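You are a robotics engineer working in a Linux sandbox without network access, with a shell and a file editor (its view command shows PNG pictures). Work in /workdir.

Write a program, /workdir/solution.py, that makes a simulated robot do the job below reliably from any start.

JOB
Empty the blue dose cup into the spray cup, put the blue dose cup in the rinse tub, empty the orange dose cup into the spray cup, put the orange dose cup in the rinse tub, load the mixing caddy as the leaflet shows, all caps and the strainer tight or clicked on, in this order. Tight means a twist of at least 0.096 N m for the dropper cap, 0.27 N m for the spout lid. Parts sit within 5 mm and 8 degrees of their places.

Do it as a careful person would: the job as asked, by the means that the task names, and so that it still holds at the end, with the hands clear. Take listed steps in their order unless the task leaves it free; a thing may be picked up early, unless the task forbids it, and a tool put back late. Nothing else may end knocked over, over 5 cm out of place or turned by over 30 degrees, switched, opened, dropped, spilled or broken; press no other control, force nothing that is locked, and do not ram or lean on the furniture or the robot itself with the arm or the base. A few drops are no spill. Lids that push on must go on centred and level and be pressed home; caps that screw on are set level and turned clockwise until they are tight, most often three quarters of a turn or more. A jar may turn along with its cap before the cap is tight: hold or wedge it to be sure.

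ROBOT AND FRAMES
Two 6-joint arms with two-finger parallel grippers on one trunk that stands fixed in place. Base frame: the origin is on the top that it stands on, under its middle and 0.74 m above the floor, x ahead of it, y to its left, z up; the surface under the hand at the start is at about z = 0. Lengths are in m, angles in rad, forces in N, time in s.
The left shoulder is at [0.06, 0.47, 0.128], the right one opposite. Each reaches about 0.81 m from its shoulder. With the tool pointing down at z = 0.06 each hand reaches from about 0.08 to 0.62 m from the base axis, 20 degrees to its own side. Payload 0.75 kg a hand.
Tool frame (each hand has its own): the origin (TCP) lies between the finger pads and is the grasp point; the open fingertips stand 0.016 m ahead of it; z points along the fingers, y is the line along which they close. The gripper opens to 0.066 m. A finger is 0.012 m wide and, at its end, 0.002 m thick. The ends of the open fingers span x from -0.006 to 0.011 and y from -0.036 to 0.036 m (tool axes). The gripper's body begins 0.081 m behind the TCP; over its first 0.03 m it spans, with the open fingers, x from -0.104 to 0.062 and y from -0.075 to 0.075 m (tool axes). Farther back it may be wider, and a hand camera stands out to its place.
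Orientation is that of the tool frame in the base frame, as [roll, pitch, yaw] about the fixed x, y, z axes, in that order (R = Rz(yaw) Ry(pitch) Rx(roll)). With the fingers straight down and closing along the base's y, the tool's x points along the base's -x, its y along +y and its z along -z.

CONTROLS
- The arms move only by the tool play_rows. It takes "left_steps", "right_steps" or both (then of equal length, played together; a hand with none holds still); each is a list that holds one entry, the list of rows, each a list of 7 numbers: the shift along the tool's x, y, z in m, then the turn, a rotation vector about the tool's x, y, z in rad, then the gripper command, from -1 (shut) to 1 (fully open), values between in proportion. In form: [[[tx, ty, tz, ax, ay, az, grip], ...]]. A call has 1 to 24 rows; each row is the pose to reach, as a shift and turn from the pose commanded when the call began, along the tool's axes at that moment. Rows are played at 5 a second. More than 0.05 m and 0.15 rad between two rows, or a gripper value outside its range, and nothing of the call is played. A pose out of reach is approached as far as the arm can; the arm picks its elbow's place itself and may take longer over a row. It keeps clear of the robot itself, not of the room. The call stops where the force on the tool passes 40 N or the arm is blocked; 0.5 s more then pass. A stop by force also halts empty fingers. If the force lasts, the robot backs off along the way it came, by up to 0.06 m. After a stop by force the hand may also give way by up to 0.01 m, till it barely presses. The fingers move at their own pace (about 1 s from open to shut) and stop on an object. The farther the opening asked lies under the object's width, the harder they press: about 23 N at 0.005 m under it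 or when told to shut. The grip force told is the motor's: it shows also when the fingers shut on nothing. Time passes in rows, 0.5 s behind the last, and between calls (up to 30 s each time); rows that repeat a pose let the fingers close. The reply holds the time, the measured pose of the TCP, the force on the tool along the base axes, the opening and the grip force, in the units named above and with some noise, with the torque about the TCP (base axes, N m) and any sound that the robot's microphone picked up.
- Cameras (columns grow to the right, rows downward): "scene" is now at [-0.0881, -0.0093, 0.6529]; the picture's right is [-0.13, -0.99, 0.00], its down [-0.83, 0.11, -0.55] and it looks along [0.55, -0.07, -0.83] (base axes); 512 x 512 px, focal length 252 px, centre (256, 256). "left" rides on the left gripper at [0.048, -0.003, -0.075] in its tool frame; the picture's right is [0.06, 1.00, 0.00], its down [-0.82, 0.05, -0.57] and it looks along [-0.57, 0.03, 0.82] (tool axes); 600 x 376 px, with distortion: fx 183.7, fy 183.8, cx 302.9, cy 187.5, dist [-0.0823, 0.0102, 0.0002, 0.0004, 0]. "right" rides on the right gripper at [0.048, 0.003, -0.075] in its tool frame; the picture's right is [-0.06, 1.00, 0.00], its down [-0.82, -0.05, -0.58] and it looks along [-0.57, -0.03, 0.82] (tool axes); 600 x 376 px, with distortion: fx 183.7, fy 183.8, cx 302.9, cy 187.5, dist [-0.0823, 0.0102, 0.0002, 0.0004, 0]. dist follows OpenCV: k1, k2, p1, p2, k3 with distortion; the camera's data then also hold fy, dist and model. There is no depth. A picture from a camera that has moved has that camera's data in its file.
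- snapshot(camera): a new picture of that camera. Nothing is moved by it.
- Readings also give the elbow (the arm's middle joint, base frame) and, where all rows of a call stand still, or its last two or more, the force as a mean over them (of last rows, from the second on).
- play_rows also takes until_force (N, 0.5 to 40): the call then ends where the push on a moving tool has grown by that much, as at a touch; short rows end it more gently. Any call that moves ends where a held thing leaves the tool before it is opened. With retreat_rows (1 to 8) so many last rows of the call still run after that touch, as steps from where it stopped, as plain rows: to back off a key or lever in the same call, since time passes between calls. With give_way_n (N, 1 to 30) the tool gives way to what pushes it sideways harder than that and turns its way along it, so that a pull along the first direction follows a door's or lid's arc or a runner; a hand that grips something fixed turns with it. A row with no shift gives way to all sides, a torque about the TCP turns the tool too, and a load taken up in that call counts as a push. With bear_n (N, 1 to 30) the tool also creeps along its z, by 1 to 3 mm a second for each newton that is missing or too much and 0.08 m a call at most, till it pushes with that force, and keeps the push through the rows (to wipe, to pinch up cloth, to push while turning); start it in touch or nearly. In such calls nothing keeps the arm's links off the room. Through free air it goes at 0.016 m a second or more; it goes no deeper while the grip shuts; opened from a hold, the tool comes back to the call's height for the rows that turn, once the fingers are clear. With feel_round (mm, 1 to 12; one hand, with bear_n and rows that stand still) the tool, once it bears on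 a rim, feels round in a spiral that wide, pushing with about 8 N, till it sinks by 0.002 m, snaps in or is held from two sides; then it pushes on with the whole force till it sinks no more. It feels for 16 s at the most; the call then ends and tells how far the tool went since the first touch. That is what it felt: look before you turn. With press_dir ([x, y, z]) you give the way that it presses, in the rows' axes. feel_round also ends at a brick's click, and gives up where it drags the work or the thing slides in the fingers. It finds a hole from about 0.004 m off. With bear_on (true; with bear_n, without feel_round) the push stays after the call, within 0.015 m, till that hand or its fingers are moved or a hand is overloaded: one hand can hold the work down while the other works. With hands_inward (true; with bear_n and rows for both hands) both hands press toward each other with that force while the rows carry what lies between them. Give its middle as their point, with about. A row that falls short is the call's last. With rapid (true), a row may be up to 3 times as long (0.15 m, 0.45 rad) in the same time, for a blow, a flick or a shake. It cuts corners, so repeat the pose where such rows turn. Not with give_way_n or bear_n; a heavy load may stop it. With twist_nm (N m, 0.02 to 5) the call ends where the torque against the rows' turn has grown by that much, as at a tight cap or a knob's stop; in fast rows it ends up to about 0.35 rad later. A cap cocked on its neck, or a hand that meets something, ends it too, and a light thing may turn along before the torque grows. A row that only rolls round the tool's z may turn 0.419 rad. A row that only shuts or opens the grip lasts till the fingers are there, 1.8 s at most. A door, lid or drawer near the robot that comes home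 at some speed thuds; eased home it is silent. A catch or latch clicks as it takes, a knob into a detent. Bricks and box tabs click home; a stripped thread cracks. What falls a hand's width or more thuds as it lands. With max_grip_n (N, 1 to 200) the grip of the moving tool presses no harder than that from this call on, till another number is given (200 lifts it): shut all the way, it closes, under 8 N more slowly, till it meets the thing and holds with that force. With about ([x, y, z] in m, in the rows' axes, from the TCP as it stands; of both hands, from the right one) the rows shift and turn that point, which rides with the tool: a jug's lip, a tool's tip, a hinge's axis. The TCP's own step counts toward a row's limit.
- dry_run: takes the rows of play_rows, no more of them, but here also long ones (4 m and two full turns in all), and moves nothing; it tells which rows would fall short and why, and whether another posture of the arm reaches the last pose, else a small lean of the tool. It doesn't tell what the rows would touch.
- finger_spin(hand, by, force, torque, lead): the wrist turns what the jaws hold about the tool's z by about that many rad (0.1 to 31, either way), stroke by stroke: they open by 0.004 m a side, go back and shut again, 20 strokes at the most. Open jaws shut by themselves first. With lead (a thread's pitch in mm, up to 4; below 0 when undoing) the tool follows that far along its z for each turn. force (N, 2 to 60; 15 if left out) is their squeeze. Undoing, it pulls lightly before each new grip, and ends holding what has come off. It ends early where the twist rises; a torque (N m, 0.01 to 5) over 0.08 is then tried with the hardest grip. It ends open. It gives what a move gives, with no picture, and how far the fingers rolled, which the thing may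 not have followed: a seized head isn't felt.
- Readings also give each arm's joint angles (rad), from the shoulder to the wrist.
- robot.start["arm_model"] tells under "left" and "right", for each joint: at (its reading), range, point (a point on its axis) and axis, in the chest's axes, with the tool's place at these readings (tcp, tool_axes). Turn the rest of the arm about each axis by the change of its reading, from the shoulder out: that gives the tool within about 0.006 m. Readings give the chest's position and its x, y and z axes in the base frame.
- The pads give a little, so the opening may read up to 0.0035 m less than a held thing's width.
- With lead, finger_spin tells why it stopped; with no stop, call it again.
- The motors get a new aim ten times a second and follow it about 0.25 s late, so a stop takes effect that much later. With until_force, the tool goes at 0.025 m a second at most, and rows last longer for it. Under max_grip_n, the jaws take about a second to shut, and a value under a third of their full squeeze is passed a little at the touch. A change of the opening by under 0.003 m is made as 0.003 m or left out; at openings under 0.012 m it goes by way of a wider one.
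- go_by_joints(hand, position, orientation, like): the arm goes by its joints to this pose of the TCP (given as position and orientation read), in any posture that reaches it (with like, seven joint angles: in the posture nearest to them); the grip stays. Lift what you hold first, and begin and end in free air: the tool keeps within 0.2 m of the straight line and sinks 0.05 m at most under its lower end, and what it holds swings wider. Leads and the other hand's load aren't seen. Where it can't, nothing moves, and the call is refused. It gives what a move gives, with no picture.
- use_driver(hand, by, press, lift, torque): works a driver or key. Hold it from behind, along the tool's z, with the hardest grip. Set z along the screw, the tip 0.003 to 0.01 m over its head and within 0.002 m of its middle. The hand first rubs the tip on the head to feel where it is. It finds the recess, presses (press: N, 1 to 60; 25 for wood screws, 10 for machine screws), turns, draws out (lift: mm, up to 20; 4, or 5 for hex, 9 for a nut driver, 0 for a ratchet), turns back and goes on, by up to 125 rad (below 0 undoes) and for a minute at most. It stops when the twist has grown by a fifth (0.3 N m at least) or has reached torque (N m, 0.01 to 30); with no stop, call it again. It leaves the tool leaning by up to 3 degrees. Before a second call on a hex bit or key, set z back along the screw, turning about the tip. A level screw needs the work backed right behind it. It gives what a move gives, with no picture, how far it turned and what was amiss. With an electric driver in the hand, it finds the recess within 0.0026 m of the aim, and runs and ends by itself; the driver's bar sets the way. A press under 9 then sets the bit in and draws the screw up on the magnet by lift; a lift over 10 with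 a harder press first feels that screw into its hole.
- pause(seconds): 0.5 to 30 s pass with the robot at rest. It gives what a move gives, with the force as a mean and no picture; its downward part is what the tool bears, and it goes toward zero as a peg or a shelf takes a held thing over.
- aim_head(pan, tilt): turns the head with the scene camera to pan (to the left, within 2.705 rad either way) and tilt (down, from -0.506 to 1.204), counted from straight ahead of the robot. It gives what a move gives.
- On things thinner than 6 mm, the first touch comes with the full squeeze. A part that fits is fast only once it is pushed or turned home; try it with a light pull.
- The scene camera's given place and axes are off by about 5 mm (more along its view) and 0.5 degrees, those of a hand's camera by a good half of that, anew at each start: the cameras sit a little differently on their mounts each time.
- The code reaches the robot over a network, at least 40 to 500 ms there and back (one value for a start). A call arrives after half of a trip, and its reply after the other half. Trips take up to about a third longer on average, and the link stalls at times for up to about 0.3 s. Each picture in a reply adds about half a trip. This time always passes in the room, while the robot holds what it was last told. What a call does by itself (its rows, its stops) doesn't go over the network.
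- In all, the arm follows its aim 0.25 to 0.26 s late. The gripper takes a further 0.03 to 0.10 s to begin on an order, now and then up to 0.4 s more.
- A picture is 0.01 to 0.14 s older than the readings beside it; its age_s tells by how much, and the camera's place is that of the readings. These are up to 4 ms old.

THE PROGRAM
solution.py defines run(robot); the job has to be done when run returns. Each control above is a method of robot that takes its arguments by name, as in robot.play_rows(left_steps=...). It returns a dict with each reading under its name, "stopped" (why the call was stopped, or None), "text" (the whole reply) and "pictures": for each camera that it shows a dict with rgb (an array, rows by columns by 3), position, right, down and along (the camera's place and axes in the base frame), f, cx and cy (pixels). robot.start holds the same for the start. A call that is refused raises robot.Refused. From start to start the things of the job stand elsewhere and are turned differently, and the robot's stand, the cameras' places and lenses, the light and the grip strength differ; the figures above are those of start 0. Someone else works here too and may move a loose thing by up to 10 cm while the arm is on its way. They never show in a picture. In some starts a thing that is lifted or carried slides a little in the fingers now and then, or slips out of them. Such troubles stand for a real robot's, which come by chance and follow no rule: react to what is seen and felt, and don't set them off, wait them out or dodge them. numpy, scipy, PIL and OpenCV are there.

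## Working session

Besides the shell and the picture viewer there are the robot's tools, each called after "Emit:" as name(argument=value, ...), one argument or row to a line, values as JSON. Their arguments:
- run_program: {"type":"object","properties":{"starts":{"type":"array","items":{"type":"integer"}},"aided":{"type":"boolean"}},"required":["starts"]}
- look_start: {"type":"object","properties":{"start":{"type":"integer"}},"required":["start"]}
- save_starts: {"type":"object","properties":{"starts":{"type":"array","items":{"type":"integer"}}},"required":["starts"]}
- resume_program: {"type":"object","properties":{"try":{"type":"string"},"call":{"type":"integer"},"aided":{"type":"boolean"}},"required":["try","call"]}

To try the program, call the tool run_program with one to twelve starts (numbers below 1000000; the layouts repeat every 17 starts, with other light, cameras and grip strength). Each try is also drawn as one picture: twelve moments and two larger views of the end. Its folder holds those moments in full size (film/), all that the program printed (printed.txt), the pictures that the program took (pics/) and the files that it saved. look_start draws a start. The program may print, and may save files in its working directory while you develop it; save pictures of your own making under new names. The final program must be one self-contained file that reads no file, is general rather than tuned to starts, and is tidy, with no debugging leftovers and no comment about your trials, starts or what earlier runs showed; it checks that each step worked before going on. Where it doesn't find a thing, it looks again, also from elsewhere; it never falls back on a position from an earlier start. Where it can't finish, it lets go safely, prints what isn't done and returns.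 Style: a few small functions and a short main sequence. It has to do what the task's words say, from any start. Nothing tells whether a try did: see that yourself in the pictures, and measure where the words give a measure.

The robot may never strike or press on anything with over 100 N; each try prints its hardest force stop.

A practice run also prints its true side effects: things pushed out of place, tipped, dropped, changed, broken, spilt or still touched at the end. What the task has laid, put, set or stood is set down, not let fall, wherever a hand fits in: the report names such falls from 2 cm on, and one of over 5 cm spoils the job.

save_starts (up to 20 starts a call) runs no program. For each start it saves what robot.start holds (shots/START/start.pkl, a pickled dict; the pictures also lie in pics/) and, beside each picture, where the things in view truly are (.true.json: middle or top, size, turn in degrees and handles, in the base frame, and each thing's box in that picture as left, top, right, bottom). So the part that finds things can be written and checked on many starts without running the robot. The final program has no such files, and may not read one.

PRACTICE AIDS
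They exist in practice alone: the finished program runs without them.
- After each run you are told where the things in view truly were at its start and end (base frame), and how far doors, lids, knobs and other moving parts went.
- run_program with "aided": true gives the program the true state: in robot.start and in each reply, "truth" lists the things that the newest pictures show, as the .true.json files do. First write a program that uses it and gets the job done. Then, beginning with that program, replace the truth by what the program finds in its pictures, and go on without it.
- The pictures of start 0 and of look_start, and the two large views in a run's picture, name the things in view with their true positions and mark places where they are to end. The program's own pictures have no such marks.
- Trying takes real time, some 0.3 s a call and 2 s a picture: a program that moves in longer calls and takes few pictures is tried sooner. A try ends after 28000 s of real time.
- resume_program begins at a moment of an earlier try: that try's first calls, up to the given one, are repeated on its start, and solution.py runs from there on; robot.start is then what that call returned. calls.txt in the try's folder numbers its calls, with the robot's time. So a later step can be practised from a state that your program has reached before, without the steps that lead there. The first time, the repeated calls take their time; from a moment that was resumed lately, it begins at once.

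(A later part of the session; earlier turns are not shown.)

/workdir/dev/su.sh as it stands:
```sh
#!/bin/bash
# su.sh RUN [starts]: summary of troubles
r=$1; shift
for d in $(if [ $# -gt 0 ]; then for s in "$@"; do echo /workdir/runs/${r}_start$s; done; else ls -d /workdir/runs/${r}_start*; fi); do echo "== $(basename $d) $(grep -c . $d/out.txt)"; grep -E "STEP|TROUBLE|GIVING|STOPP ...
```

Emit:
run_program(
  starts=[34,35,40,42,28,31,32,20,21,22,33,29],
  aided=true,
)

```text
start 34: the program ran to its end; ended at 3449 s after 1401 calls; force stops 0; side effects: none; picture: runs/041_start34/film.png
truly, at the start (base frame, m): blue dose cup middle [0.354, 0.075, 0.03], turned -21.0 degrees; spray cup middle [0.48, 0.043, 0.045], turned 119.0 degrees; rinse tub inside top [0.322, 0.35, 0.004], turned -71.0 degrees; orange dose cup middle [0.566, 0.285, 0.022], turned -128.0 degrees; mixing caddy middle [0.336, -0.1, 0.016], turned -90.0 degrees; reducer dropper middle [0.458, -0.338, 0.082], turned 135.0 degrees; gloss dropper middle [0.333, -0.378, 0.067], turned -90.0 degrees; paint dropper middle [0.266, -0.489, 0.049], turned -98.0 degrees; dropper cap middle [0.51, -0.432, 0.01], turned 20.0 degrees; dropper cap middle [0.245, -0.295, 0.018], turned 90.0 degrees; dropper cap middle [0.475, -0.137, 0.01], turned -108.0 degrees; spout lid middle [0.194, 0.203, 0.022], turned -176.0 degrees; paint strainer middle [0.234, -0.039, 0.007], turned -22.0 degrees; dust cap middle [0.565, 0.18, 0.014], turned -24.0 degrees; cup board middle [0.336, 0.15, 0.004], turned -90.0 degrees; rinse tub middle [0.322, 0.35, 0.011], turned -71.0 degrees
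truly, at the end (base frame, m): blue dose cup middle [0.356, 0.36, 0.026], turned -101.0 degrees; spray cup middle [0.297, -0.097, 0.049], turned 110.0 degrees; rinse tub inside top [0.322, 0.349, 0.004], turned -71.0 degrees; orange dose cup middle [0.289, 0.339, 0.026], turned -50.0 degrees; mixing caddy middle [0.334, -0.099, 0.016], turned -91.0 degrees; reducer dropper middle [0.374, -0.019, 0.082], turned 178.0 degrees; gloss dropper middle [0.373, -0.105, 0.067], turned -58.0 degrees; paint dropper middle [0.372, -0.178, 0.057], turned -39.0 degrees; dropper cap middle [0.374, -0.019, 0.15], turned -101.0 degrees; dropper cap middle [0.373, -0.105, 0.12], turned -80.0 degrees; dropper cap middle [0.372, -0.178, 0.099], turned 89.0 degrees; spout lid middle [0.297, -0.097, 0.097], turned -78.0 degrees; dust cap middle [0.297, -0.097, 0.114], turned -87.0 degrees; rinse tub middle [0.322, 0.349, 0.011], turned -71.0 degrees; polishing cloth middle [0.338, -0.624, 0.017], its own corners [[0.347, -0.633, 0.001], [0.392, -0.538, 0.001], [0.364, -0.552, 0.034], [0.264, -0.756, 0.001]], 26% lying open; bottle board middle [0.336, -0.34, 0.004], turned -90.0 degrees
DONE 25
real 3048 cpu 428 calls 1399

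start 35: the program ran to its end; ended at 2196 s after 1004 calls; force stops 0; side effects: none; picture: runs/041_start35/film.png
truly, at the start (base frame, m): blue dose cup middle [0.462, 0.207, 0.022], turned 156.0 degrees; spray cup middle [0.31, 0.237, 0.049], turned 90.0 degrees; rinse tub inside top [0.25, 0.396, 0.004], turned -78.0 degrees; orange dose cup middle [0.395, 0.167, 0.03], turned -44.0 degrees; mixing caddy middle [0.288, -0.061, 0.016], turned -92.0 degrees; reducer dropper middle [0.42, -0.137, 0.074], turned 80.0 degrees; gloss dropper middle [0.283, -0.328, 0.067], turned -90.0 degrees; paint dropper middle [0.189, -0.425, 0.017], turned -169.0 degrees; dropper cap middle [0.417, -0.352, 0.015], turned -46.0 degrees; dropper cap middle [0.195, -0.245, 0.018], turned 90.0 degrees; dropper cap middle [0.408, -0.271, 0.018], turned -152.0 degrees; spout lid middle [0.102, -0.059, 0.017], turned -117.0 degrees; paint strainer middle [0.374, 0.309, 0.007], turned -61.0 degrees; dust cap middle [0.011, 0.19, 0.014], turned -40.0 degrees; polishing cloth middle [0.288, -0.574, 0.017], its own corners [[0.296, -0.583, 0.001], [0.341, -0.489, 0.001], [0.314, -0.502, 0.034], [0.214, -0.706, 0.001]], 26% lying open; cup board middle [0.286, 0.2, 0.004], turned -90.0 degrees
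truly, at the end (base frame, m): blue dose cup middle [0.285, 0.403, 0.026], turned 55.0 degrees; spray cup middle [0.252, -0.062, 0.049], turned 71.0 degrees; rinse tub inside top [0.251, 0.396, 0.004], turned -78.0 degrees; orange dose cup middle [0.217, 0.389, 0.026], turned -18.0 degrees; mixing caddy middle [0.289, -0.063, 0.016], turned -92.0 degrees; reducer dropper middle [0.328, 0.015, 0.082], turned 100.0 degrees; gloss dropper middle [0.326, -0.07, 0.067], turned -75.0 degrees; paint dropper middle [0.325, -0.144, 0.057], turned -66.0 degrees; dropper cap middle [0.328, 0.015, 0.15], turned -163.0 degrees; dropper cap middle [0.326, -0.07, 0.12], turned -100.0 degrees; dropper cap middle [0.325, -0.144, 0.099], turned 55.0 degrees; spout lid middle [0.252, -0.062, 0.097], turned -164.0 degrees; dust cap middle [0.252, -0.062, 0.114], turned -54.0 degrees; polishing cloth middle [0.288, -0.574, 0.017], its own corners [[0.296, -0.583, 0.001], [0.341, -0.489, 0.001], [0.314, -0.502, 0.034], [0.214, -0.706, 0.001]], 26% lying open; rinse tub middle [0.251, 0.396, 0.011], turned -78.0 degrees; bottle board middle [0.286, -0.29, 0.004], turned -90.0 degrees
DONE 25
real 2180 cpu 246 calls 1000

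start 40: the program ran to its end; ended at 2688 s after 1200 calls; force stops 0; side effects: none; picture: runs/041_start40/film.png
truly, at the start (base frame, m): blue dose cup middle [0.492, 0.224, 0.022], turned 177.0 degrees; spray cup middle [0.252, 0.128, 0.049], turned 71.0 degrees; rinse tub inside top [0.288, 0.386, 0.004], turned -101.0 degrees; orange dose cup middle [0.466, 0.339, 0.022], turned 6.0 degrees; mixing caddy middle [0.336, -0.05, 0.016], turned -90.0 degrees; reducer dropper middle [0.568, -0.334, 0.025], turned 93.0 degrees; gloss dropper middle [0.333, -0.328, 0.067], turned -90.0 degrees; paint dropper middle [0.133, -0.346, 0.018], turned 91.0 degrees; dropper cap middle [0.381, -0.267, 0.018], turned 168.0 degrees; dropper cap middle [0.245, -0.245, 0.018], turned 90.0 degrees; dropper cap middle [0.465, -0.094, 0.01], turned -177.0 degrees; spout lid middle [0.153, 0.199, 0.021], turned -4.0 degrees; paint strainer middle [0.26, 0.276, 0.015], turned -112.0 degrees; dust cap middle [0.304, 0.28, 0.022], turned -84.0 degrees; polishing cloth middle [0.338, -0.574, 0.017], its own corners [[0.346, -0.583, 0.001], [0.391, -0.489, 0.001], [0.364, -0.502, 0.034], [0.264, -0.706, 0.001]], 26% lying open; cup board middle [0.307, 0.204, 0.004], turned -95.0 degrees
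truly, at the end (base frame, m): blue dose cup middle [0.324, 0.379, 0.026], turned -110.0 degrees; spray cup middle [0.298, -0.05, 0.049], turned 68.0 degrees; rinse tub inside top [0.288, 0.385, 0.004], turned -101.0 degrees; orange dose cup middle [0.255, 0.392, 0.026], turned 83.0 degrees; mixing caddy middle [0.336, -0.05, 0.016], turned -90.0 degrees; reducer dropper middle [0.373, 0.03, 0.082], turned 133.0 degrees; gloss dropper middle [0.375, -0.055, 0.067], turned -65.0 degrees; paint dropper middle [0.376, -0.131, 0.057], turned 172.0 degrees; dropper cap middle [0.373, 0.03, 0.15], turned 153.0 degrees; dropper cap middle [0.375, -0.055, 0.12], turned -88.0 degrees; dropper cap middle [0.376, -0.131, 0.099], turned -50.0 degrees; spout lid middle [0.298, -0.05, 0.097], turned -33.0 degrees; dust cap middle [0.297, -0.051, 0.115], turned -143.0 degrees; rinse tub middle [0.288, 0.385, 0.011], turned -101.0 degrees; polishing cloth middle [0.338, -0.574, 0.017], its own corners [[0.346, -0.583, 0.001], [0.391, -0.489, 0.001], [0.364, -0.502, 0.034], [0.264, -0.706, 0.001]], 26% lying open; bottle board middle [0.336, -0.29, 0.004], turned -90.0 degrees
DONE 25
real 2655 cpu 379 calls 1199

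start 42: the program ran to its end; ended at 3085 s after 1298 calls; force stops 0; side effects: none; picture: runs/041_start42/film.png
truly, at the start (base frame, m): blue dose cup middle [0.531, 0.206, 0.022], turned -82.0 degrees; spray cup middle [0.155, -0.042, 0.041], turned -68.0 degrees; rinse tub inside top [0.275, 0.308, 0.004], turned -91.0 degrees; orange dose cup middle [0.077, 0.126, 0.022], turned 84.0 degrees; mixing caddy middle [0.286, -0.1, 0.016], turned -90.0 degrees; reducer dropper middle [0.425, -0.068, 0.074], turned 111.0 degrees; gloss dropper middle [0.283, -0.378, 0.067], turned -90.0 degrees; paint dropper middle [0.185, -0.474, 0.049], turned 2.0 degrees; dropper cap middle [0.503, -0.362, 0.01], turned 11.0 degrees; dropper cap middle [0.195, -0.295, 0.018], turned 90.0 degrees; dropper cap middle [0.428, 0.019, 0.01], turned 162.0 degrees; spout lid middle [0.156, 0.145, 0.024], turned 100.0 degrees; paint strainer middle [0.384, 0.069, 0.015], turned 143.0 degrees; dust cap middle [0.307, 0.202, 0.022], turned -26.0 degrees; cup board middle [0.286, 0.15, 0.004], turned -90.0 degrees; polishing cloth middle [0.288, -0.624, 0.017], its own corners [[0.296, -0.633, 0.001], [0.341, -0.539, 0.001], [0.314, -0.552, 0.034], [0.214, -0.756, 0.001]], 26% lying open
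truly, at the end (base frame, m): blue dose cup middle [0.311, 0.309, 0.026], turned 150.0 degrees; spray cup middle [0.249, -0.099, 0.049], turned -130.0 degrees; rinse tub inside top [0.275, 0.308, 0.004], turned -91.0 degrees; orange dose cup middle [0.241, 0.311, 0.026], turned 48.0 degrees; mixing caddy middle [0.286, -0.1, 0.016], turned -90.0 degrees; reducer dropper middle [0.323, -0.021, 0.082], turned 120.0 degrees; gloss dropper middle [0.325, -0.106, 0.067], turned -54.0 degrees; paint dropper middle [0.323, -0.18, 0.057], turned 88.0 degrees; dropper cap middle [0.323, -0.021, 0.15], turned 166.0 degrees; dropper cap middle [0.325, -0.106, 0.12], turned -62.0 degrees; dropper cap middle [0.323, -0.18, 0.099], turned 28.0 degrees; spout lid middle [0.249, -0.099, 0.097], turned -150.0 degrees; dust cap middle [0.249, -0.099, 0.114], turned 176.0 degrees; polishing cloth middle [0.288, -0.624, 0.017], its own corners [[0.296, -0.633, 0.001], [0.341, -0.539, 0.001], [0.314, -0.552, 0.034], [0.214, -0.756, 0.001]], 26% lying open; bottle board middle [0.286, -0.34, 0.004], turned -90.0 degrees; rinse tub middle [0.275, 0.308, 0.011], turned -91.0 degrees
DONE 25
real 2855 cpu 367 calls 1295

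start 28: the program ran to its end; ended at 2715 s after 1153 calls; force stops 0; side effects: none; picture: runs/041_start28/film.png
truly, at the start (base frame, m): blue dose cup middle [0.443, 0.248, 0.03], turned 162.0 degrees; spray cup middle [0.535, 0.338, 0.041], turned -111.0 degrees; rinse tub inside top [0.28, 0.426, 0.004], turned -78.0 degrees; orange dose cup middle [0.152, 0.289, 0.022], turned 1.0 degrees; mixing caddy middle [0.34, -0.008, 0.016], turned -90.0 degrees; reducer dropper middle [0.451, -0.307, 0.082], turned 175.0 degrees; gloss dropper middle [0.329, -0.282, 0.067], turned -90.0 degrees; paint dropper middle [0.268, -0.343, 0.049], turned -97.0 degrees; dropper cap middle [0.463, -0.212, 0.015], turned 29.0 degrees; dropper cap middle [0.241, -0.199, 0.018], turned 90.0 degrees; dropper cap middle [0.392, -0.177, 0.018], turned -91.0 degrees; spout lid middle [0.274, 0.23, 0.025], turned 145.0 degrees; paint strainer middle [0.164, 0.218, 0.007], turned 154.0 degrees; dust cap middle [0.188, 0.067, 0.014], turned -157.0 degrees; polishing cloth middle [0.338, -0.524, 0.017], its own corners [[0.346, -0.533, 0.001], [0.391, -0.439, 0.001], [0.364, -0.452, 0.034], [0.264, -0.656, 0.001]], 26% lying open; cup board middle [0.324, 0.257, 0.004], turned -90.0 degrees
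truly, at the end (base frame, m): blue dose cup middle [0.315, 0.434, 0.026], turned -118.0 degrees; spray cup middle [0.3, -0.008, 0.049], turned -153.0 degrees; rinse tub inside top [0.28, 0.426, 0.004], turned -78.0 degrees; orange dose cup middle [0.245, 0.417, 0.026], turned 77.0 degrees; mixing caddy middle [0.34, -0.009, 0.016], turned -90.0 degrees; reducer dropper middle [0.378, 0.07, 0.082], turned -148.0 degrees; gloss dropper middle [0.377, -0.014, 0.067], turned -65.0 degrees; paint dropper middle [0.376, -0.09, 0.057], turned -78.0 degrees; dropper cap middle [0.378, 0.07, 0.15], turned -120.0 degrees; dropper cap middle [0.377, -0.014, 0.12], turned -65.0 degrees; dropper cap middle [0.376, -0.09, 0.099], turned 98.0 degrees; spout lid middle [0.3, -0.008, 0.097], turned 138.0 degrees; dust cap middle [0.3, -0.008, 0.114], turned -171.0 degrees; polishing cloth middle [0.338, -0.524, 0.017], its own corners [[0.346, -0.533, 0.001], [0.391, -0.439, 0.001], [0.364, -0.452, 0.034], [0.264, -0.656, 0.001]], 26% lying open; rinse tub middle [0.28, 0.426, 0.011], turned -78.0 degrees; cup board middle [0.324, 0.257, 0.004], turned -90.0 degrees
DONE 25
real 2573 cpu 307 calls 1150

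start 31: the program ran to its end; ended at 2856 s after 1231 calls; force stops 0; side effects: none; picture: runs/041_start31/film.png
truly, at the start (base frame, m): blue dose cup middle [0.067, 0.088, 0.022], turned -71.0 degrees; spray cup middle [0.283, 0.134, 0.049], turned 77.0 degrees; rinse tub inside top [0.301, 0.335, 0.004], turned -79.0 degrees; orange dose cup middle [0.405, 0.12, 0.03], turned -112.0 degrees; mixing caddy middle [0.336, -0.1, 0.016], turned -90.0 degrees; reducer dropper middle [0.466, -0.168, 0.074], turned -2.0 degrees; gloss dropper middle [0.333, -0.378, 0.067], turned -90.0 degrees; paint dropper middle [0.371, -0.465, 0.049], turned 8.0 degrees; dropper cap middle [0.378, -0.264, 0.018], turned 116.0 degrees; dropper cap middle [0.245, -0.295, 0.018], turned 90.0 degrees; dropper cap middle [0.526, -0.337, 0.01], turned -4.0 degrees; spout lid middle [0.561, 0.208, 0.017], turned 1.0 degrees; paint strainer middle [0.338, 0.118, 0.015], turned 146.0 degrees; dust cap middle [0.402, 0.184, 0.022], turned 149.0 degrees; cup board middle [0.336, 0.15, 0.004], turned -90.0 degrees; rinse tub middle [0.301, 0.335, 0.011], turned -79.0 degrees
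truly, at the end (base frame, m): blue dose cup middle [0.336, 0.343, 0.026], turned -59.0 degrees; spray cup middle [0.298, -0.098, 0.049], turned 73.0 degrees; rinse tub inside top [0.301, 0.335, 0.004], turned -79.0 degrees; orange dose cup middle [0.267, 0.329, 0.026], turned 141.0 degrees; mixing caddy middle [0.336, -0.1, 0.016], turned -90.0 degrees; reducer dropper middle [0.373, -0.02, 0.082], turned 15.0 degrees; gloss dropper middle [0.373, -0.105, 0.067], turned -17.0 degrees; paint dropper middle [0.373, -0.18, 0.057], turned -108.0 degrees; dropper cap middle [0.373, -0.02, 0.15], turned -58.0 degrees; dropper cap middle [0.373, -0.105, 0.12], turned -41.0 degrees; dropper cap middle [0.373, -0.18, 0.099], turned -132.0 degrees; spout lid middle [0.298, -0.098, 0.097], turned -24.0 degrees; dust cap middle [0.298, -0.098, 0.114], turned -144.0 degrees; rinse tub middle [0.301, 0.335, 0.011], turned -79.0 degrees; polishing cloth middle [0.339, -0.624, 0.016], its own corners [[0.347, -0.632, 0.002], [0.391, -0.538, 0.001], [0.366, -0.553, 0.028], [0.264, -0.756, 0.001]], 26% lying open; bottle board middle [0.336, -0.34, 0.004], turned -90.0 degrees
DONE 25
real 2767 cpu 425 calls 1228

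start 32: the program ran to its end; ended at 2614 s after 1227 calls; force stops 0; side effects: none; picture: runs/041_start32/film.png
truly, at the start (base frame, m): blue dose cup middle [0.561, 0.317, 0.022], turned -101.0 degrees; spray cup middle [0.426, 0.199, 0.049], turned -121.0 degrees; rinse tub inside top [0.286, 0.446, 0.004], turned -104.0 degrees; orange dose cup middle [0.263, 0.282, 0.03], turned 106.0 degrees; mixing caddy middle [0.336, 0.0, 0.016], turned -90.0 degrees; reducer dropper middle [0.511, -0.364, 0.074], turned 49.0 degrees; gloss dropper middle [0.333, -0.278, 0.067], turned -90.0 degrees; paint dropper middle [0.357, -0.397, 0.049], turned 13.0 degrees; dropper cap middle [0.068, -0.228, 0.01], turned 38.0 degrees; dropper cap middle [0.245, -0.195, 0.018], turned 90.0 degrees; dropper cap middle [0.202, -0.088, 0.01], turned -158.0 degrees; spout lid middle [0.19, 0.03, 0.017], turned -171.0 degrees; paint strainer middle [0.326, 0.199, 0.015], turned 73.0 degrees; dust cap middle [0.39, 0.339, 0.022], turned 21.0 degrees; polishing cloth middle [0.338, -0.524, 0.017], its own corners [[0.346, -0.533, 0.001], [0.391, -0.439, 0.001], [0.364, -0.452, 0.034], [0.264, -0.656, 0.001]], 26% lying open; cup board middle [0.318, 0.258, 0.004], turned -84.0 degrees
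truly, at the end (base frame, m): blue dose cup middle [0.32, 0.438, 0.026], turned 152.0 degrees; spray cup middle [0.298, 0.001, 0.049], turned -111.0 degrees; rinse tub inside top [0.286, 0.446, 0.004], turned -104.0 degrees; orange dose cup middle [0.252, 0.454, 0.026], turned 151.0 degrees; mixing caddy middle [0.336, 0.0, 0.016], turned -90.0 degrees; reducer dropper middle [0.373, 0.08, 0.082], turned 98.0 degrees; gloss dropper middle [0.373, -0.005, 0.067], turned -67.0 degrees; paint dropper middle [0.374, -0.079, 0.057], turned 48.0 degrees; dropper cap middle [0.373, 0.08, 0.15], turned 46.0 degrees; dropper cap middle [0.373, -0.005, 0.12], turned -116.0 degrees; dropper cap middle [0.374, -0.079, 0.099], turned 2.0 degrees; spout lid middle [0.298, 0.001, 0.097], turned -164.0 degrees; dust cap middle [0.298, 0.001, 0.114], turned -25.0 degrees; polishing cloth middle [0.338, -0.524, 0.017], its own corners [[0.346, -0.533, 0.001], [0.391, -0.439, 0.001], [0.364, -0.452, 0.034], [0.264, -0.656, 0.001]], 26% lying open; rinse tub middle [0.286, 0.446, 0.011], turned -104.0 degrees; cup board middle [0.318, 0.258, 0.004], turned -84.0 degrees
DONE 25
real 2704 cpu 355 calls 1225

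start 20: the program ran to its end; ended at 2646 s after 1110 calls; force stops 0; side effects: none; picture: runs/041_start20/film.png
truly, at the start (base frame, m): blue dose cup middle [0.155, -0.057, 0.022], turned -28.0 degrees; spray cup middle [0.407, 0.3, 0.047], turned -110.0 degrees; rinse tub inside top [0.235, 0.391, 0.004], turned -108.0 degrees; orange dose cup middle [0.375, 0.162, 0.03], turned -159.0 degrees; mixing caddy middle [0.293, -0.058, 0.016], turned -89.0 degrees; reducer dropper middle [0.436, -0.394, 0.074], turned 93.0 degrees; gloss dropper middle [0.287, -0.329, 0.067], turned -88.0 degrees; paint dropper middle [0.258, -0.417, 0.049], turned 97.0 degrees; dropper cap middle [0.367, -0.232, 0.018], turned -48.0 degrees; dropper cap middle [0.197, -0.248, 0.018], turned 92.0 degrees; dropper cap middle [0.412, -0.097, 0.01], turned -30.0 degrees; spout lid middle [0.035, 0.177, 0.017], turned -90.0 degrees; paint strainer middle [0.32, 0.25, 0.015], turned 109.0 degrees; dust cap middle [0.108, 0.166, 0.014], turned -96.0 degrees; polishing cloth middle [0.288, -0.574, 0.017], its own corners [[0.296, -0.583, 0.001], [0.341, -0.489, 0.001], [0.314, -0.502, 0.034], [0.214, -0.706, 0.001]], 26% lying open; cup board middle [0.297, 0.203, 0.004], turned -94.0 degrees
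truly, at the end (base frame, m): blue dose cup middle [0.269, 0.38, 0.026], turned -66.0 degrees; spray cup middle [0.254, -0.057, 0.049], turned 114.0 degrees; rinse tub inside top [0.236, 0.39, 0.004], turned -108.0 degrees; orange dose cup middle [0.201, 0.401, 0.026], turned 164.0 degrees; mixing caddy middle [0.293, -0.056, 0.016], turned -89.0 degrees; reducer dropper middle [0.33, 0.025, 0.082], turned 141.0 degrees; gloss dropper middle [0.33, -0.06, 0.067], turned -56.0 degrees; paint dropper middle [0.332, -0.134, 0.057], turned 127.0 degrees; dropper cap middle [0.33, 0.025, 0.15], turned 158.0 degrees; dropper cap middle [0.33, -0.06, 0.12], turned -78.0 degrees; dropper cap middle [0.332, -0.134, 0.099], turned -178.0 degrees; spout lid middle [0.254, -0.057, 0.097], turned -55.0 degrees; dust cap middle [0.254, -0.057, 0.114], turned -91.0 degrees; polishing cloth middle [0.288, -0.574, 0.017], its own corners [[0.296, -0.583, 0.001], [0.341, -0.489, 0.001], [0.314, -0.502, 0.034], [0.214, -0.706, 0.001]], 26% lying open; rinse tub middle [0.236, 0.39, 0.011], turned -108.0 degrees; bottle board middle [0.289, -0.29, 0.004], turned -88.0 degrees
DONE 25
real 2583 cpu 338 calls 1103

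start 21: the program ran to its end; ended at 2612 s after 1150 calls; force stops 0; side effects: none; picture: runs/041_start21/film.png
truly, at the start (base frame, m): blue dose cup middle [0.256, 0.176, 0.03], turned 156.0 degrees; spray cup middle [0.458, -0.158, 0.041], turned -89.0 degrees; rinse tub inside top [0.291, 0.335, 0.004], turned -77.0 degrees; orange dose cup middle [0.41, 0.139, 0.03], turned 28.0 degrees; mixing caddy middle [0.316, -0.1, 0.016], turned -97.0 degrees; reducer dropper middle [0.457, -0.383, 0.082], turned -105.0 degrees; gloss dropper middle [0.333, -0.378, 0.067], turned -90.0 degrees; paint dropper middle [0.291, -0.454, 0.049], turned 178.0 degrees; dropper cap middle [0.424, -0.477, 0.01], turned -52.0 degrees; dropper cap middle [0.245, -0.295, 0.018], turned 90.0 degrees; dropper cap middle [0.482, -0.302, 0.013], turned -95.0 degrees; spout lid middle [0.098, 0.136, 0.017], turned 114.0 degrees; paint strainer middle [0.416, 0.07, 0.016], turned -22.0 degrees; dust cap middle [0.493, 0.211, 0.014], turned -99.0 degrees; cup board middle [0.336, 0.15, 0.004], turned -90.0 degrees; bottle board middle [0.336, -0.34, 0.004], turned -90.0 degrees
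truly, at the end (base frame, m): blue dose cup middle [0.324, 0.345, 0.026], turned -148.0 degrees; spray cup middle [0.278, -0.093, 0.049], turned -82.0 degrees; rinse tub inside top [0.291, 0.335, 0.004], turned -77.0 degrees; orange dose cup middle [0.257, 0.327, 0.026], turned -79.0 degrees; mixing caddy middle [0.316, -0.1, 0.016], turned -97.0 degrees; reducer dropper middle [0.363, -0.024, 0.082], turned -63.0 degrees; gloss dropper middle [0.354, -0.109, 0.067], turned -55.0 degrees; paint dropper middle [0.343, -0.183, 0.057], turned -149.0 degrees; dropper cap middle [0.363, -0.024, 0.15], turned 167.0 degrees; dropper cap middle [0.354, -0.109, 0.12], turned -76.0 degrees; dropper cap middle [0.343, -0.183, 0.099], turned 97.0 degrees; spout lid middle [0.278, -0.093, 0.097], turned 82.0 degrees; dust cap middle [0.278, -0.093, 0.114], turned 17.0 degrees; rinse tub middle [0.291, 0.335, 0.011], turned -77.0 degrees; polishing cloth middle [0.338, -0.624, 0.017], its own corners [[0.347, -0.633, 0.001], [0.392, -0.538, 0.001], [0.364, -0.552, 0.034], [0.264, -0.756, 0.001]], 26% lying open; bottle board middle [0.335, -0.34, 0.004], turned -90.0 degrees
DONE 25
real 2519 cpu 298 calls 1147

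start 22: the program ran to its end; ended at 3849 s after 1822 calls; force stops 0; side effects: none; picture: runs/041_start22/film.png
truly, at the start (base frame, m): blue dose cup middle [0.536, 0.324, 0.022], turned 68.0 degrees; spray cup middle [0.196, 0.014, 0.041], turned -21.0 degrees; rinse tub inside top [0.303, 0.438, 0.004], turned -85.0 degrees; orange dose cup middle [0.436, 0.225, 0.03], turned 19.0 degrees; mixing caddy middle [0.336, 0.0, 0.016], turned -90.0 degrees; reducer dropper middle [0.094, -0.103, 0.074], turned -43.0 degrees; gloss dropper middle [0.333, -0.278, 0.067], turned -90.0 degrees; paint dropper middle [0.104, -0.321, 0.049], turned -3.0 degrees; dropper cap middle [0.452, -0.124, 0.01], turned 53.0 degrees; dropper cap middle [0.245, -0.195, 0.018], turned 90.0 degrees; dropper cap middle [0.312, -0.206, 0.018], turned -49.0 degrees; spout lid middle [0.446, 0.303, 0.025], turned -166.0 degrees; paint strainer middle [0.182, 0.37, 0.007], turned 176.0 degrees; dust cap middle [0.337, 0.37, 0.014], turned 0.0 degrees; polishing cloth middle [0.338, -0.524, 0.017], its own corners [[0.346, -0.533, 0.001], [0.391, -0.439, 0.001], [0.364, -0.452, 0.034], [0.264, -0.656, 0.001]], 26% lying open; cup board middle [0.336, 0.25, 0.004], turned -90.0 degrees
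truly, at the end (base frame, m): blue dose cup middle [0.339, 0.44, 0.026], turned -46.0 degrees; spray cup middle [0.301, -0.002, 0.049], turned -4.0 degrees; rinse tub inside top [0.303, 0.438, 0.004], turned -85.0 degrees; orange dose cup middle [0.269, 0.434, 0.026], turned 43.0 degrees; mixing caddy middle [0.338, -0.001, 0.016], turned -90.0 degrees; reducer dropper middle [0.375, 0.08, 0.082], turned 8.0 degrees; gloss dropper middle [0.376, -0.005, 0.067], turned -68.0 degrees; paint dropper middle [0.376, -0.081, 0.057], turned -15.0 degrees; dropper cap middle [0.375, 0.08, 0.15], turned 176.0 degrees; dropper cap middle [0.376, -0.005, 0.12], turned -106.0 degrees; dropper cap middle [0.376, -0.081, 0.099], turned 138.0 degrees; spout lid middle [0.301, -0.002, 0.097], turned 156.0 degrees; paint strainer middle [0.301, -0.002, 0.111], turned -146.0 degrees; dust cap middle [0.206, -0.068, 0.014], turned 16.0 degrees; polishing cloth middle [0.338, -0.524, 0.017], its own corners [[0.346, -0.533, 0.001], [0.391, -0.439, 0.001], [0.364, -0.452, 0.034], [0.264, -0.656, 0.001]], 26% lying open; rinse tub middle [0.303, 0.438, 0.011], turned -85.0 degrees
GIVING UP at 17 the dust cap does not go onto its place
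real 3449 cpu 353 calls 1817

start 33: the program ran to its end; ended at 597 s after 227 calls; force stops 0; side effects: none; picture: runs/041_start33/film.png
truly, at the start (base frame, m): blue dose cup middle [0.632, 0.171, 0.022], turned -171.0 degrees; spray cup middle [0.484, 0.129, 0.045], turned -36.0 degrees; rinse tub inside top [0.282, 0.328, 0.004], turned -91.0 degrees; orange dose cup middle [0.117, 0.117, 0.022], turned 15.0 degrees; mixing caddy middle [0.326, -0.108, 0.016], turned -89.0 degrees; reducer dropper middle [0.508, -0.395, 0.074], turned -121.0 degrees; gloss dropper middle [0.333, -0.378, 0.067], turned -90.0 degrees; paint dropper middle [0.267, -0.474, 0.049], turned -34.0 degrees; dropper cap middle [0.378, -0.287, 0.018], turned -142.0 degrees; dropper cap middle [0.245, -0.295, 0.018], turned 90.0 degrees; dropper cap middle [0.443, 0.017, 0.01], turned -125.0 degrees; spout lid middle [0.28, 0.132, 0.025], turned -100.0 degrees; paint strainer middle [0.315, 0.256, 0.007], turned 30.0 degrees; dust cap middle [0.372, 0.167, 0.022], turned 62.0 degrees; cup board middle [0.336, 0.15, 0.004], turned -90.0 degrees; rinse tub middle [0.282, 0.328, 0.011], turned -91.0 degrees
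truly, at the end (base frame, m): blue dose cup middle [0.632, 0.171, 0.022], turned -171.0 degrees; spray cup middle [0.484, 0.129, 0.045], turned -36.0 degrees; rinse tub inside top [0.282, 0.328, 0.004], turned -91.0 degrees; orange dose cup middle [0.117, 0.117, 0.022], turned 15.0 degrees; mixing caddy middle [0.326, -0.108, 0.016], turned -89.0 degrees; reducer dropper middle [0.508, -0.395, 0.074], turned -121.0 degrees; gloss dropper middle [0.333, -0.378, 0.067], turned -90.0 degrees; paint dropper middle [0.267, -0.474, 0.049], turned -34.0 degrees; dropper cap middle [0.378, -0.287, 0.018], turned -142.0 degrees; dropper cap middle [0.245, -0.295, 0.018], turned 90.0 degrees; dropper cap middle [0.443, 0.017, 0.01], turned -125.0 degrees; spout lid middle [0.28, 0.132, 0.025], turned -100.0 degrees; paint strainer middle [0.315, 0.256, 0.007], turned 30.0 degrees; dust cap middle [0.372, 0.167, 0.022], turned 62.0 degrees; rinse tub middle [0.282, 0.328, 0.011], turned -91.0 degrees; polishing cloth middle [0.338, -0.624, 0.017], its own corners [[0.346, -0.633, 0.001], [0.391, -0.539, 0.001], [0.364, -0.552, 0.034], [0.264, -0.756, 0.001]], 26% lying open
GIVING UP at 0 the blue dose cup is not where it was
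real 663 cpu 103 calls 227

start 29: the program ran to its end; ended at 2427 s after 1018 calls; force stops 0; side effects: none; picture: runs/041_start29/film.png
truly, at the start (base frame, m): blue dose cup middle [0.561, 0.27, 0.022], turned 44.0 degrees; spray cup middle [0.26, 0.204, 0.049], turned 8.0 degrees; rinse tub inside top [0.297, 0.338, 0.004], turned -109.0 degrees; orange dose cup middle [0.316, 0.089, 0.03], turned -114.0 degrees; mixing caddy middle [0.349, -0.106, 0.016], turned -88.0 degrees; reducer dropper middle [0.56, -0.353, 0.026], turned 77.0 degrees; gloss dropper middle [0.333, -0.378, 0.067], turned -90.0 degrees; paint dropper middle [0.368, -0.469, 0.049], turned -111.0 degrees; dropper cap middle [0.465, -0.439, 0.01], turned -180.0 degrees; dropper cap middle [0.245, -0.295, 0.018], turned 90.0 degrees; dropper cap middle [0.472, 0.02, 0.01], turned -132.0 degrees; spout lid middle [0.451, 0.179, 0.025], turned 41.0 degrees; paint strainer middle [0.229, 0.039, 0.007], turned 140.0 degrees; dust cap middle [0.474, -0.066, 0.014], turned -34.0 degrees; cup board middle [0.336, 0.15, 0.004], turned -90.0 degrees; polishing cloth middle [0.338, -0.624, 0.017], its own corners [[0.346, -0.633, 0.001], [0.391, -0.539, 0.001], [0.364, -0.552, 0.034], [0.264, -0.756, 0.001]], 26% lying open
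truly, at the end (base frame, m): blue dose cup middle [0.328, 0.329, 0.026], turned -106.0 degrees; spray cup middle [0.309, -0.106, 0.049], turned 35.0 degrees; rinse tub inside top [0.297, 0.338, 0.004], turned -109.0 degrees; orange dose cup middle [0.264, 0.351, 0.026], turned 0.0 degrees; mixing caddy middle [0.348, -0.106, 0.016], turned -88.0 degrees; reducer dropper middle [0.383, -0.024, 0.082], turned -108.0 degrees; gloss dropper middle [0.385, -0.109, 0.067], turned -48.0 degrees; paint dropper middle [0.389, -0.184, 0.057], turned -62.0 degrees; dropper cap middle [0.383, -0.024, 0.15], turned 75.0 degrees; dropper cap middle [0.385, -0.109, 0.12], turned -86.0 degrees; dropper cap middle [0.389, -0.184, 0.099], turned 39.0 degrees; spout lid middle [0.309, -0.106, 0.097], turned 37.0 degrees; dust cap middle [0.309, -0.106, 0.114], turned 14.0 degrees; rinse tub middle [0.297, 0.338, 0.011], turned -109.0 degrees; polishing cloth middle [0.338, -0.624, 0.017], its own corners [[0.346, -0.633, 0.001], [0.391, -0.539, 0.001], [0.364, -0.552, 0.034], [0.264, -0.756, 0.001]], 26% lying open; bottle board middle [0.336, -0.34, 0.004], turned -90.0 degrees
DONE 25
real 2313 cpu 272 calls 1016
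```

```bash
cd /workdir/dev; ./su.sh 041; cat lg.sh
```

```text
== 041_start20 784
[ 794] STEP 14 screw the spout lid on the spray cup
   [ 843] TROUBLE the right arm was stopped: out of reach
[1103] STEP 24 leave the orange dose cup in the rinse tub
   x2
   [1103] DONE
== 041_start21 802
[1147] STEP 24 leave the orange dose cup in the rinse tub
   [1147] DONE
== 041_start22 1371
[1052] STEP 15 keep the spray cup in the caddy
   [1059] TROUBLE the capped spray cup is not where it was
[1142] STEP 17 click the dust cap on
   [1243] TROUBLE the dust cap does not go onto its place
   x3
   [1474] STOPPED stopped (left hand): the arm was blocked (hand on the robot's body)
   [1474] TROUBLE the left arm was stopped: out of reach
   [1587] TROUBLE the dust cap does not go onto its place
   x3
   [1797] GIVING UP the dust cap does not go onto its place
== 041_start28 763
[ 155] STEP 0 empty the blue dose cup
   [ 190] TROUBLE the blue dose cup is not where it was
[1150] STEP 24 leave the orange dose cup in the rinse tub
   [1150] DONE
== 041_start29 727
[1016] STEP 24 leave the orange dose cup in the rinse tub
   [1016] DONE
== 041_start31 913
[ 266] STEP 6 put the paint in the caddy
   [ 276] STOPPED stopped in row 5 (right hand): the held thing left the tool
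   [ 277] TROUBLE the right arm was stopped: stopped in row 5 (right hand): the held thing left the tool
[ 611] STEP 11 screw the black cap on the paint
   [ 622] STOPPED stopped in row 5 (right hand): the held thing left the tool
   [ 623] TROUBLE the right arm was stopped: stopped in row 5 (right hand): the held thing left the tool
[1228] STEP 24 leave the orange dose cup in the rinse tub
   [1228] DONE
== 041_start32 871
[1225] STEP 24 leave the orange dose cup in the rinse tub
   [1225] DONE
== 041_start33 226
[ 120] STEP 0 empty the blue dose cup
   [ 126] TROUBLE the blue dose cup is not where it was
   x6
   [ 222] GIVING UP the blue dose cup is not where it was
== 041_start34 1003
[ 412] STEP 7 screw the orange cap on the reducer
   [ 422] TROUBLE the orange cap is not where it was
[1399] STEP 24 leave the orange dose cup in the rinse tub
   [1399] DONE
== 041_start35 711
[1000] STEP 24 leave the orange dose cup in the rinse tub
   [1000] DONE
== 041_start40 842
[ 118] STEP 0 empty the blue dose cup
   [ 129] TROUBLE the blue dose cup is not where it was
[ 216] STEP 4 put the reducer in the caddy
   [ 246] TROUBLE the reducer is not where it was
   x2
   [ 252] TROUBLE the right arm cannot bring the reducer to its place
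[ 305] STEP 5 put the gloss in the caddy
   [ 317] STOPPED stopped in row 4 (right hand): the held thing left the tool
   [ 318] TROUBLE the right arm was stopped: stopped in row 4 (right hand): the held thing left the tool
[ 368] STEP 6 put the paint in the caddy
   [ 414] STOPPED stopped in row 5 (right hand): the held thing left the tool
   [ 415] TROUBLE the right arm was stopped: stopped in row 5 (right hand): the held thing left the tool
[1199] STEP 24 leave the orange dose cup in the rinse tub
   [1199] DONE
== 041_start42 896
[ 594] STEP 9 screw the blue cap on the gloss
   [ 596] TROUBLE the blue cap is not where it was
[1295] STEP 24 leave the orange dose cup in the rinse tub
   [1295] DONE
#!/bin/bash
# lg.sh RUN_startS from to [exclude regex]
awk -v a=$2 -v b=$3 '{n=substr($0,2,4)+0} /^\[/{if(n>=a&&n<=b)print}' /workdir/runs/$1/out.txt | grep -vE "would fall short|every row is in reach|CHECK|TEXT stopped|${4:-settle|fingers}" | sed -E 's/; the commanded.*//; s/dtool \[[^]]*\]//; s/  +/ /g; s/stopped in row/row/' | cut -c1-${W:-190}
```

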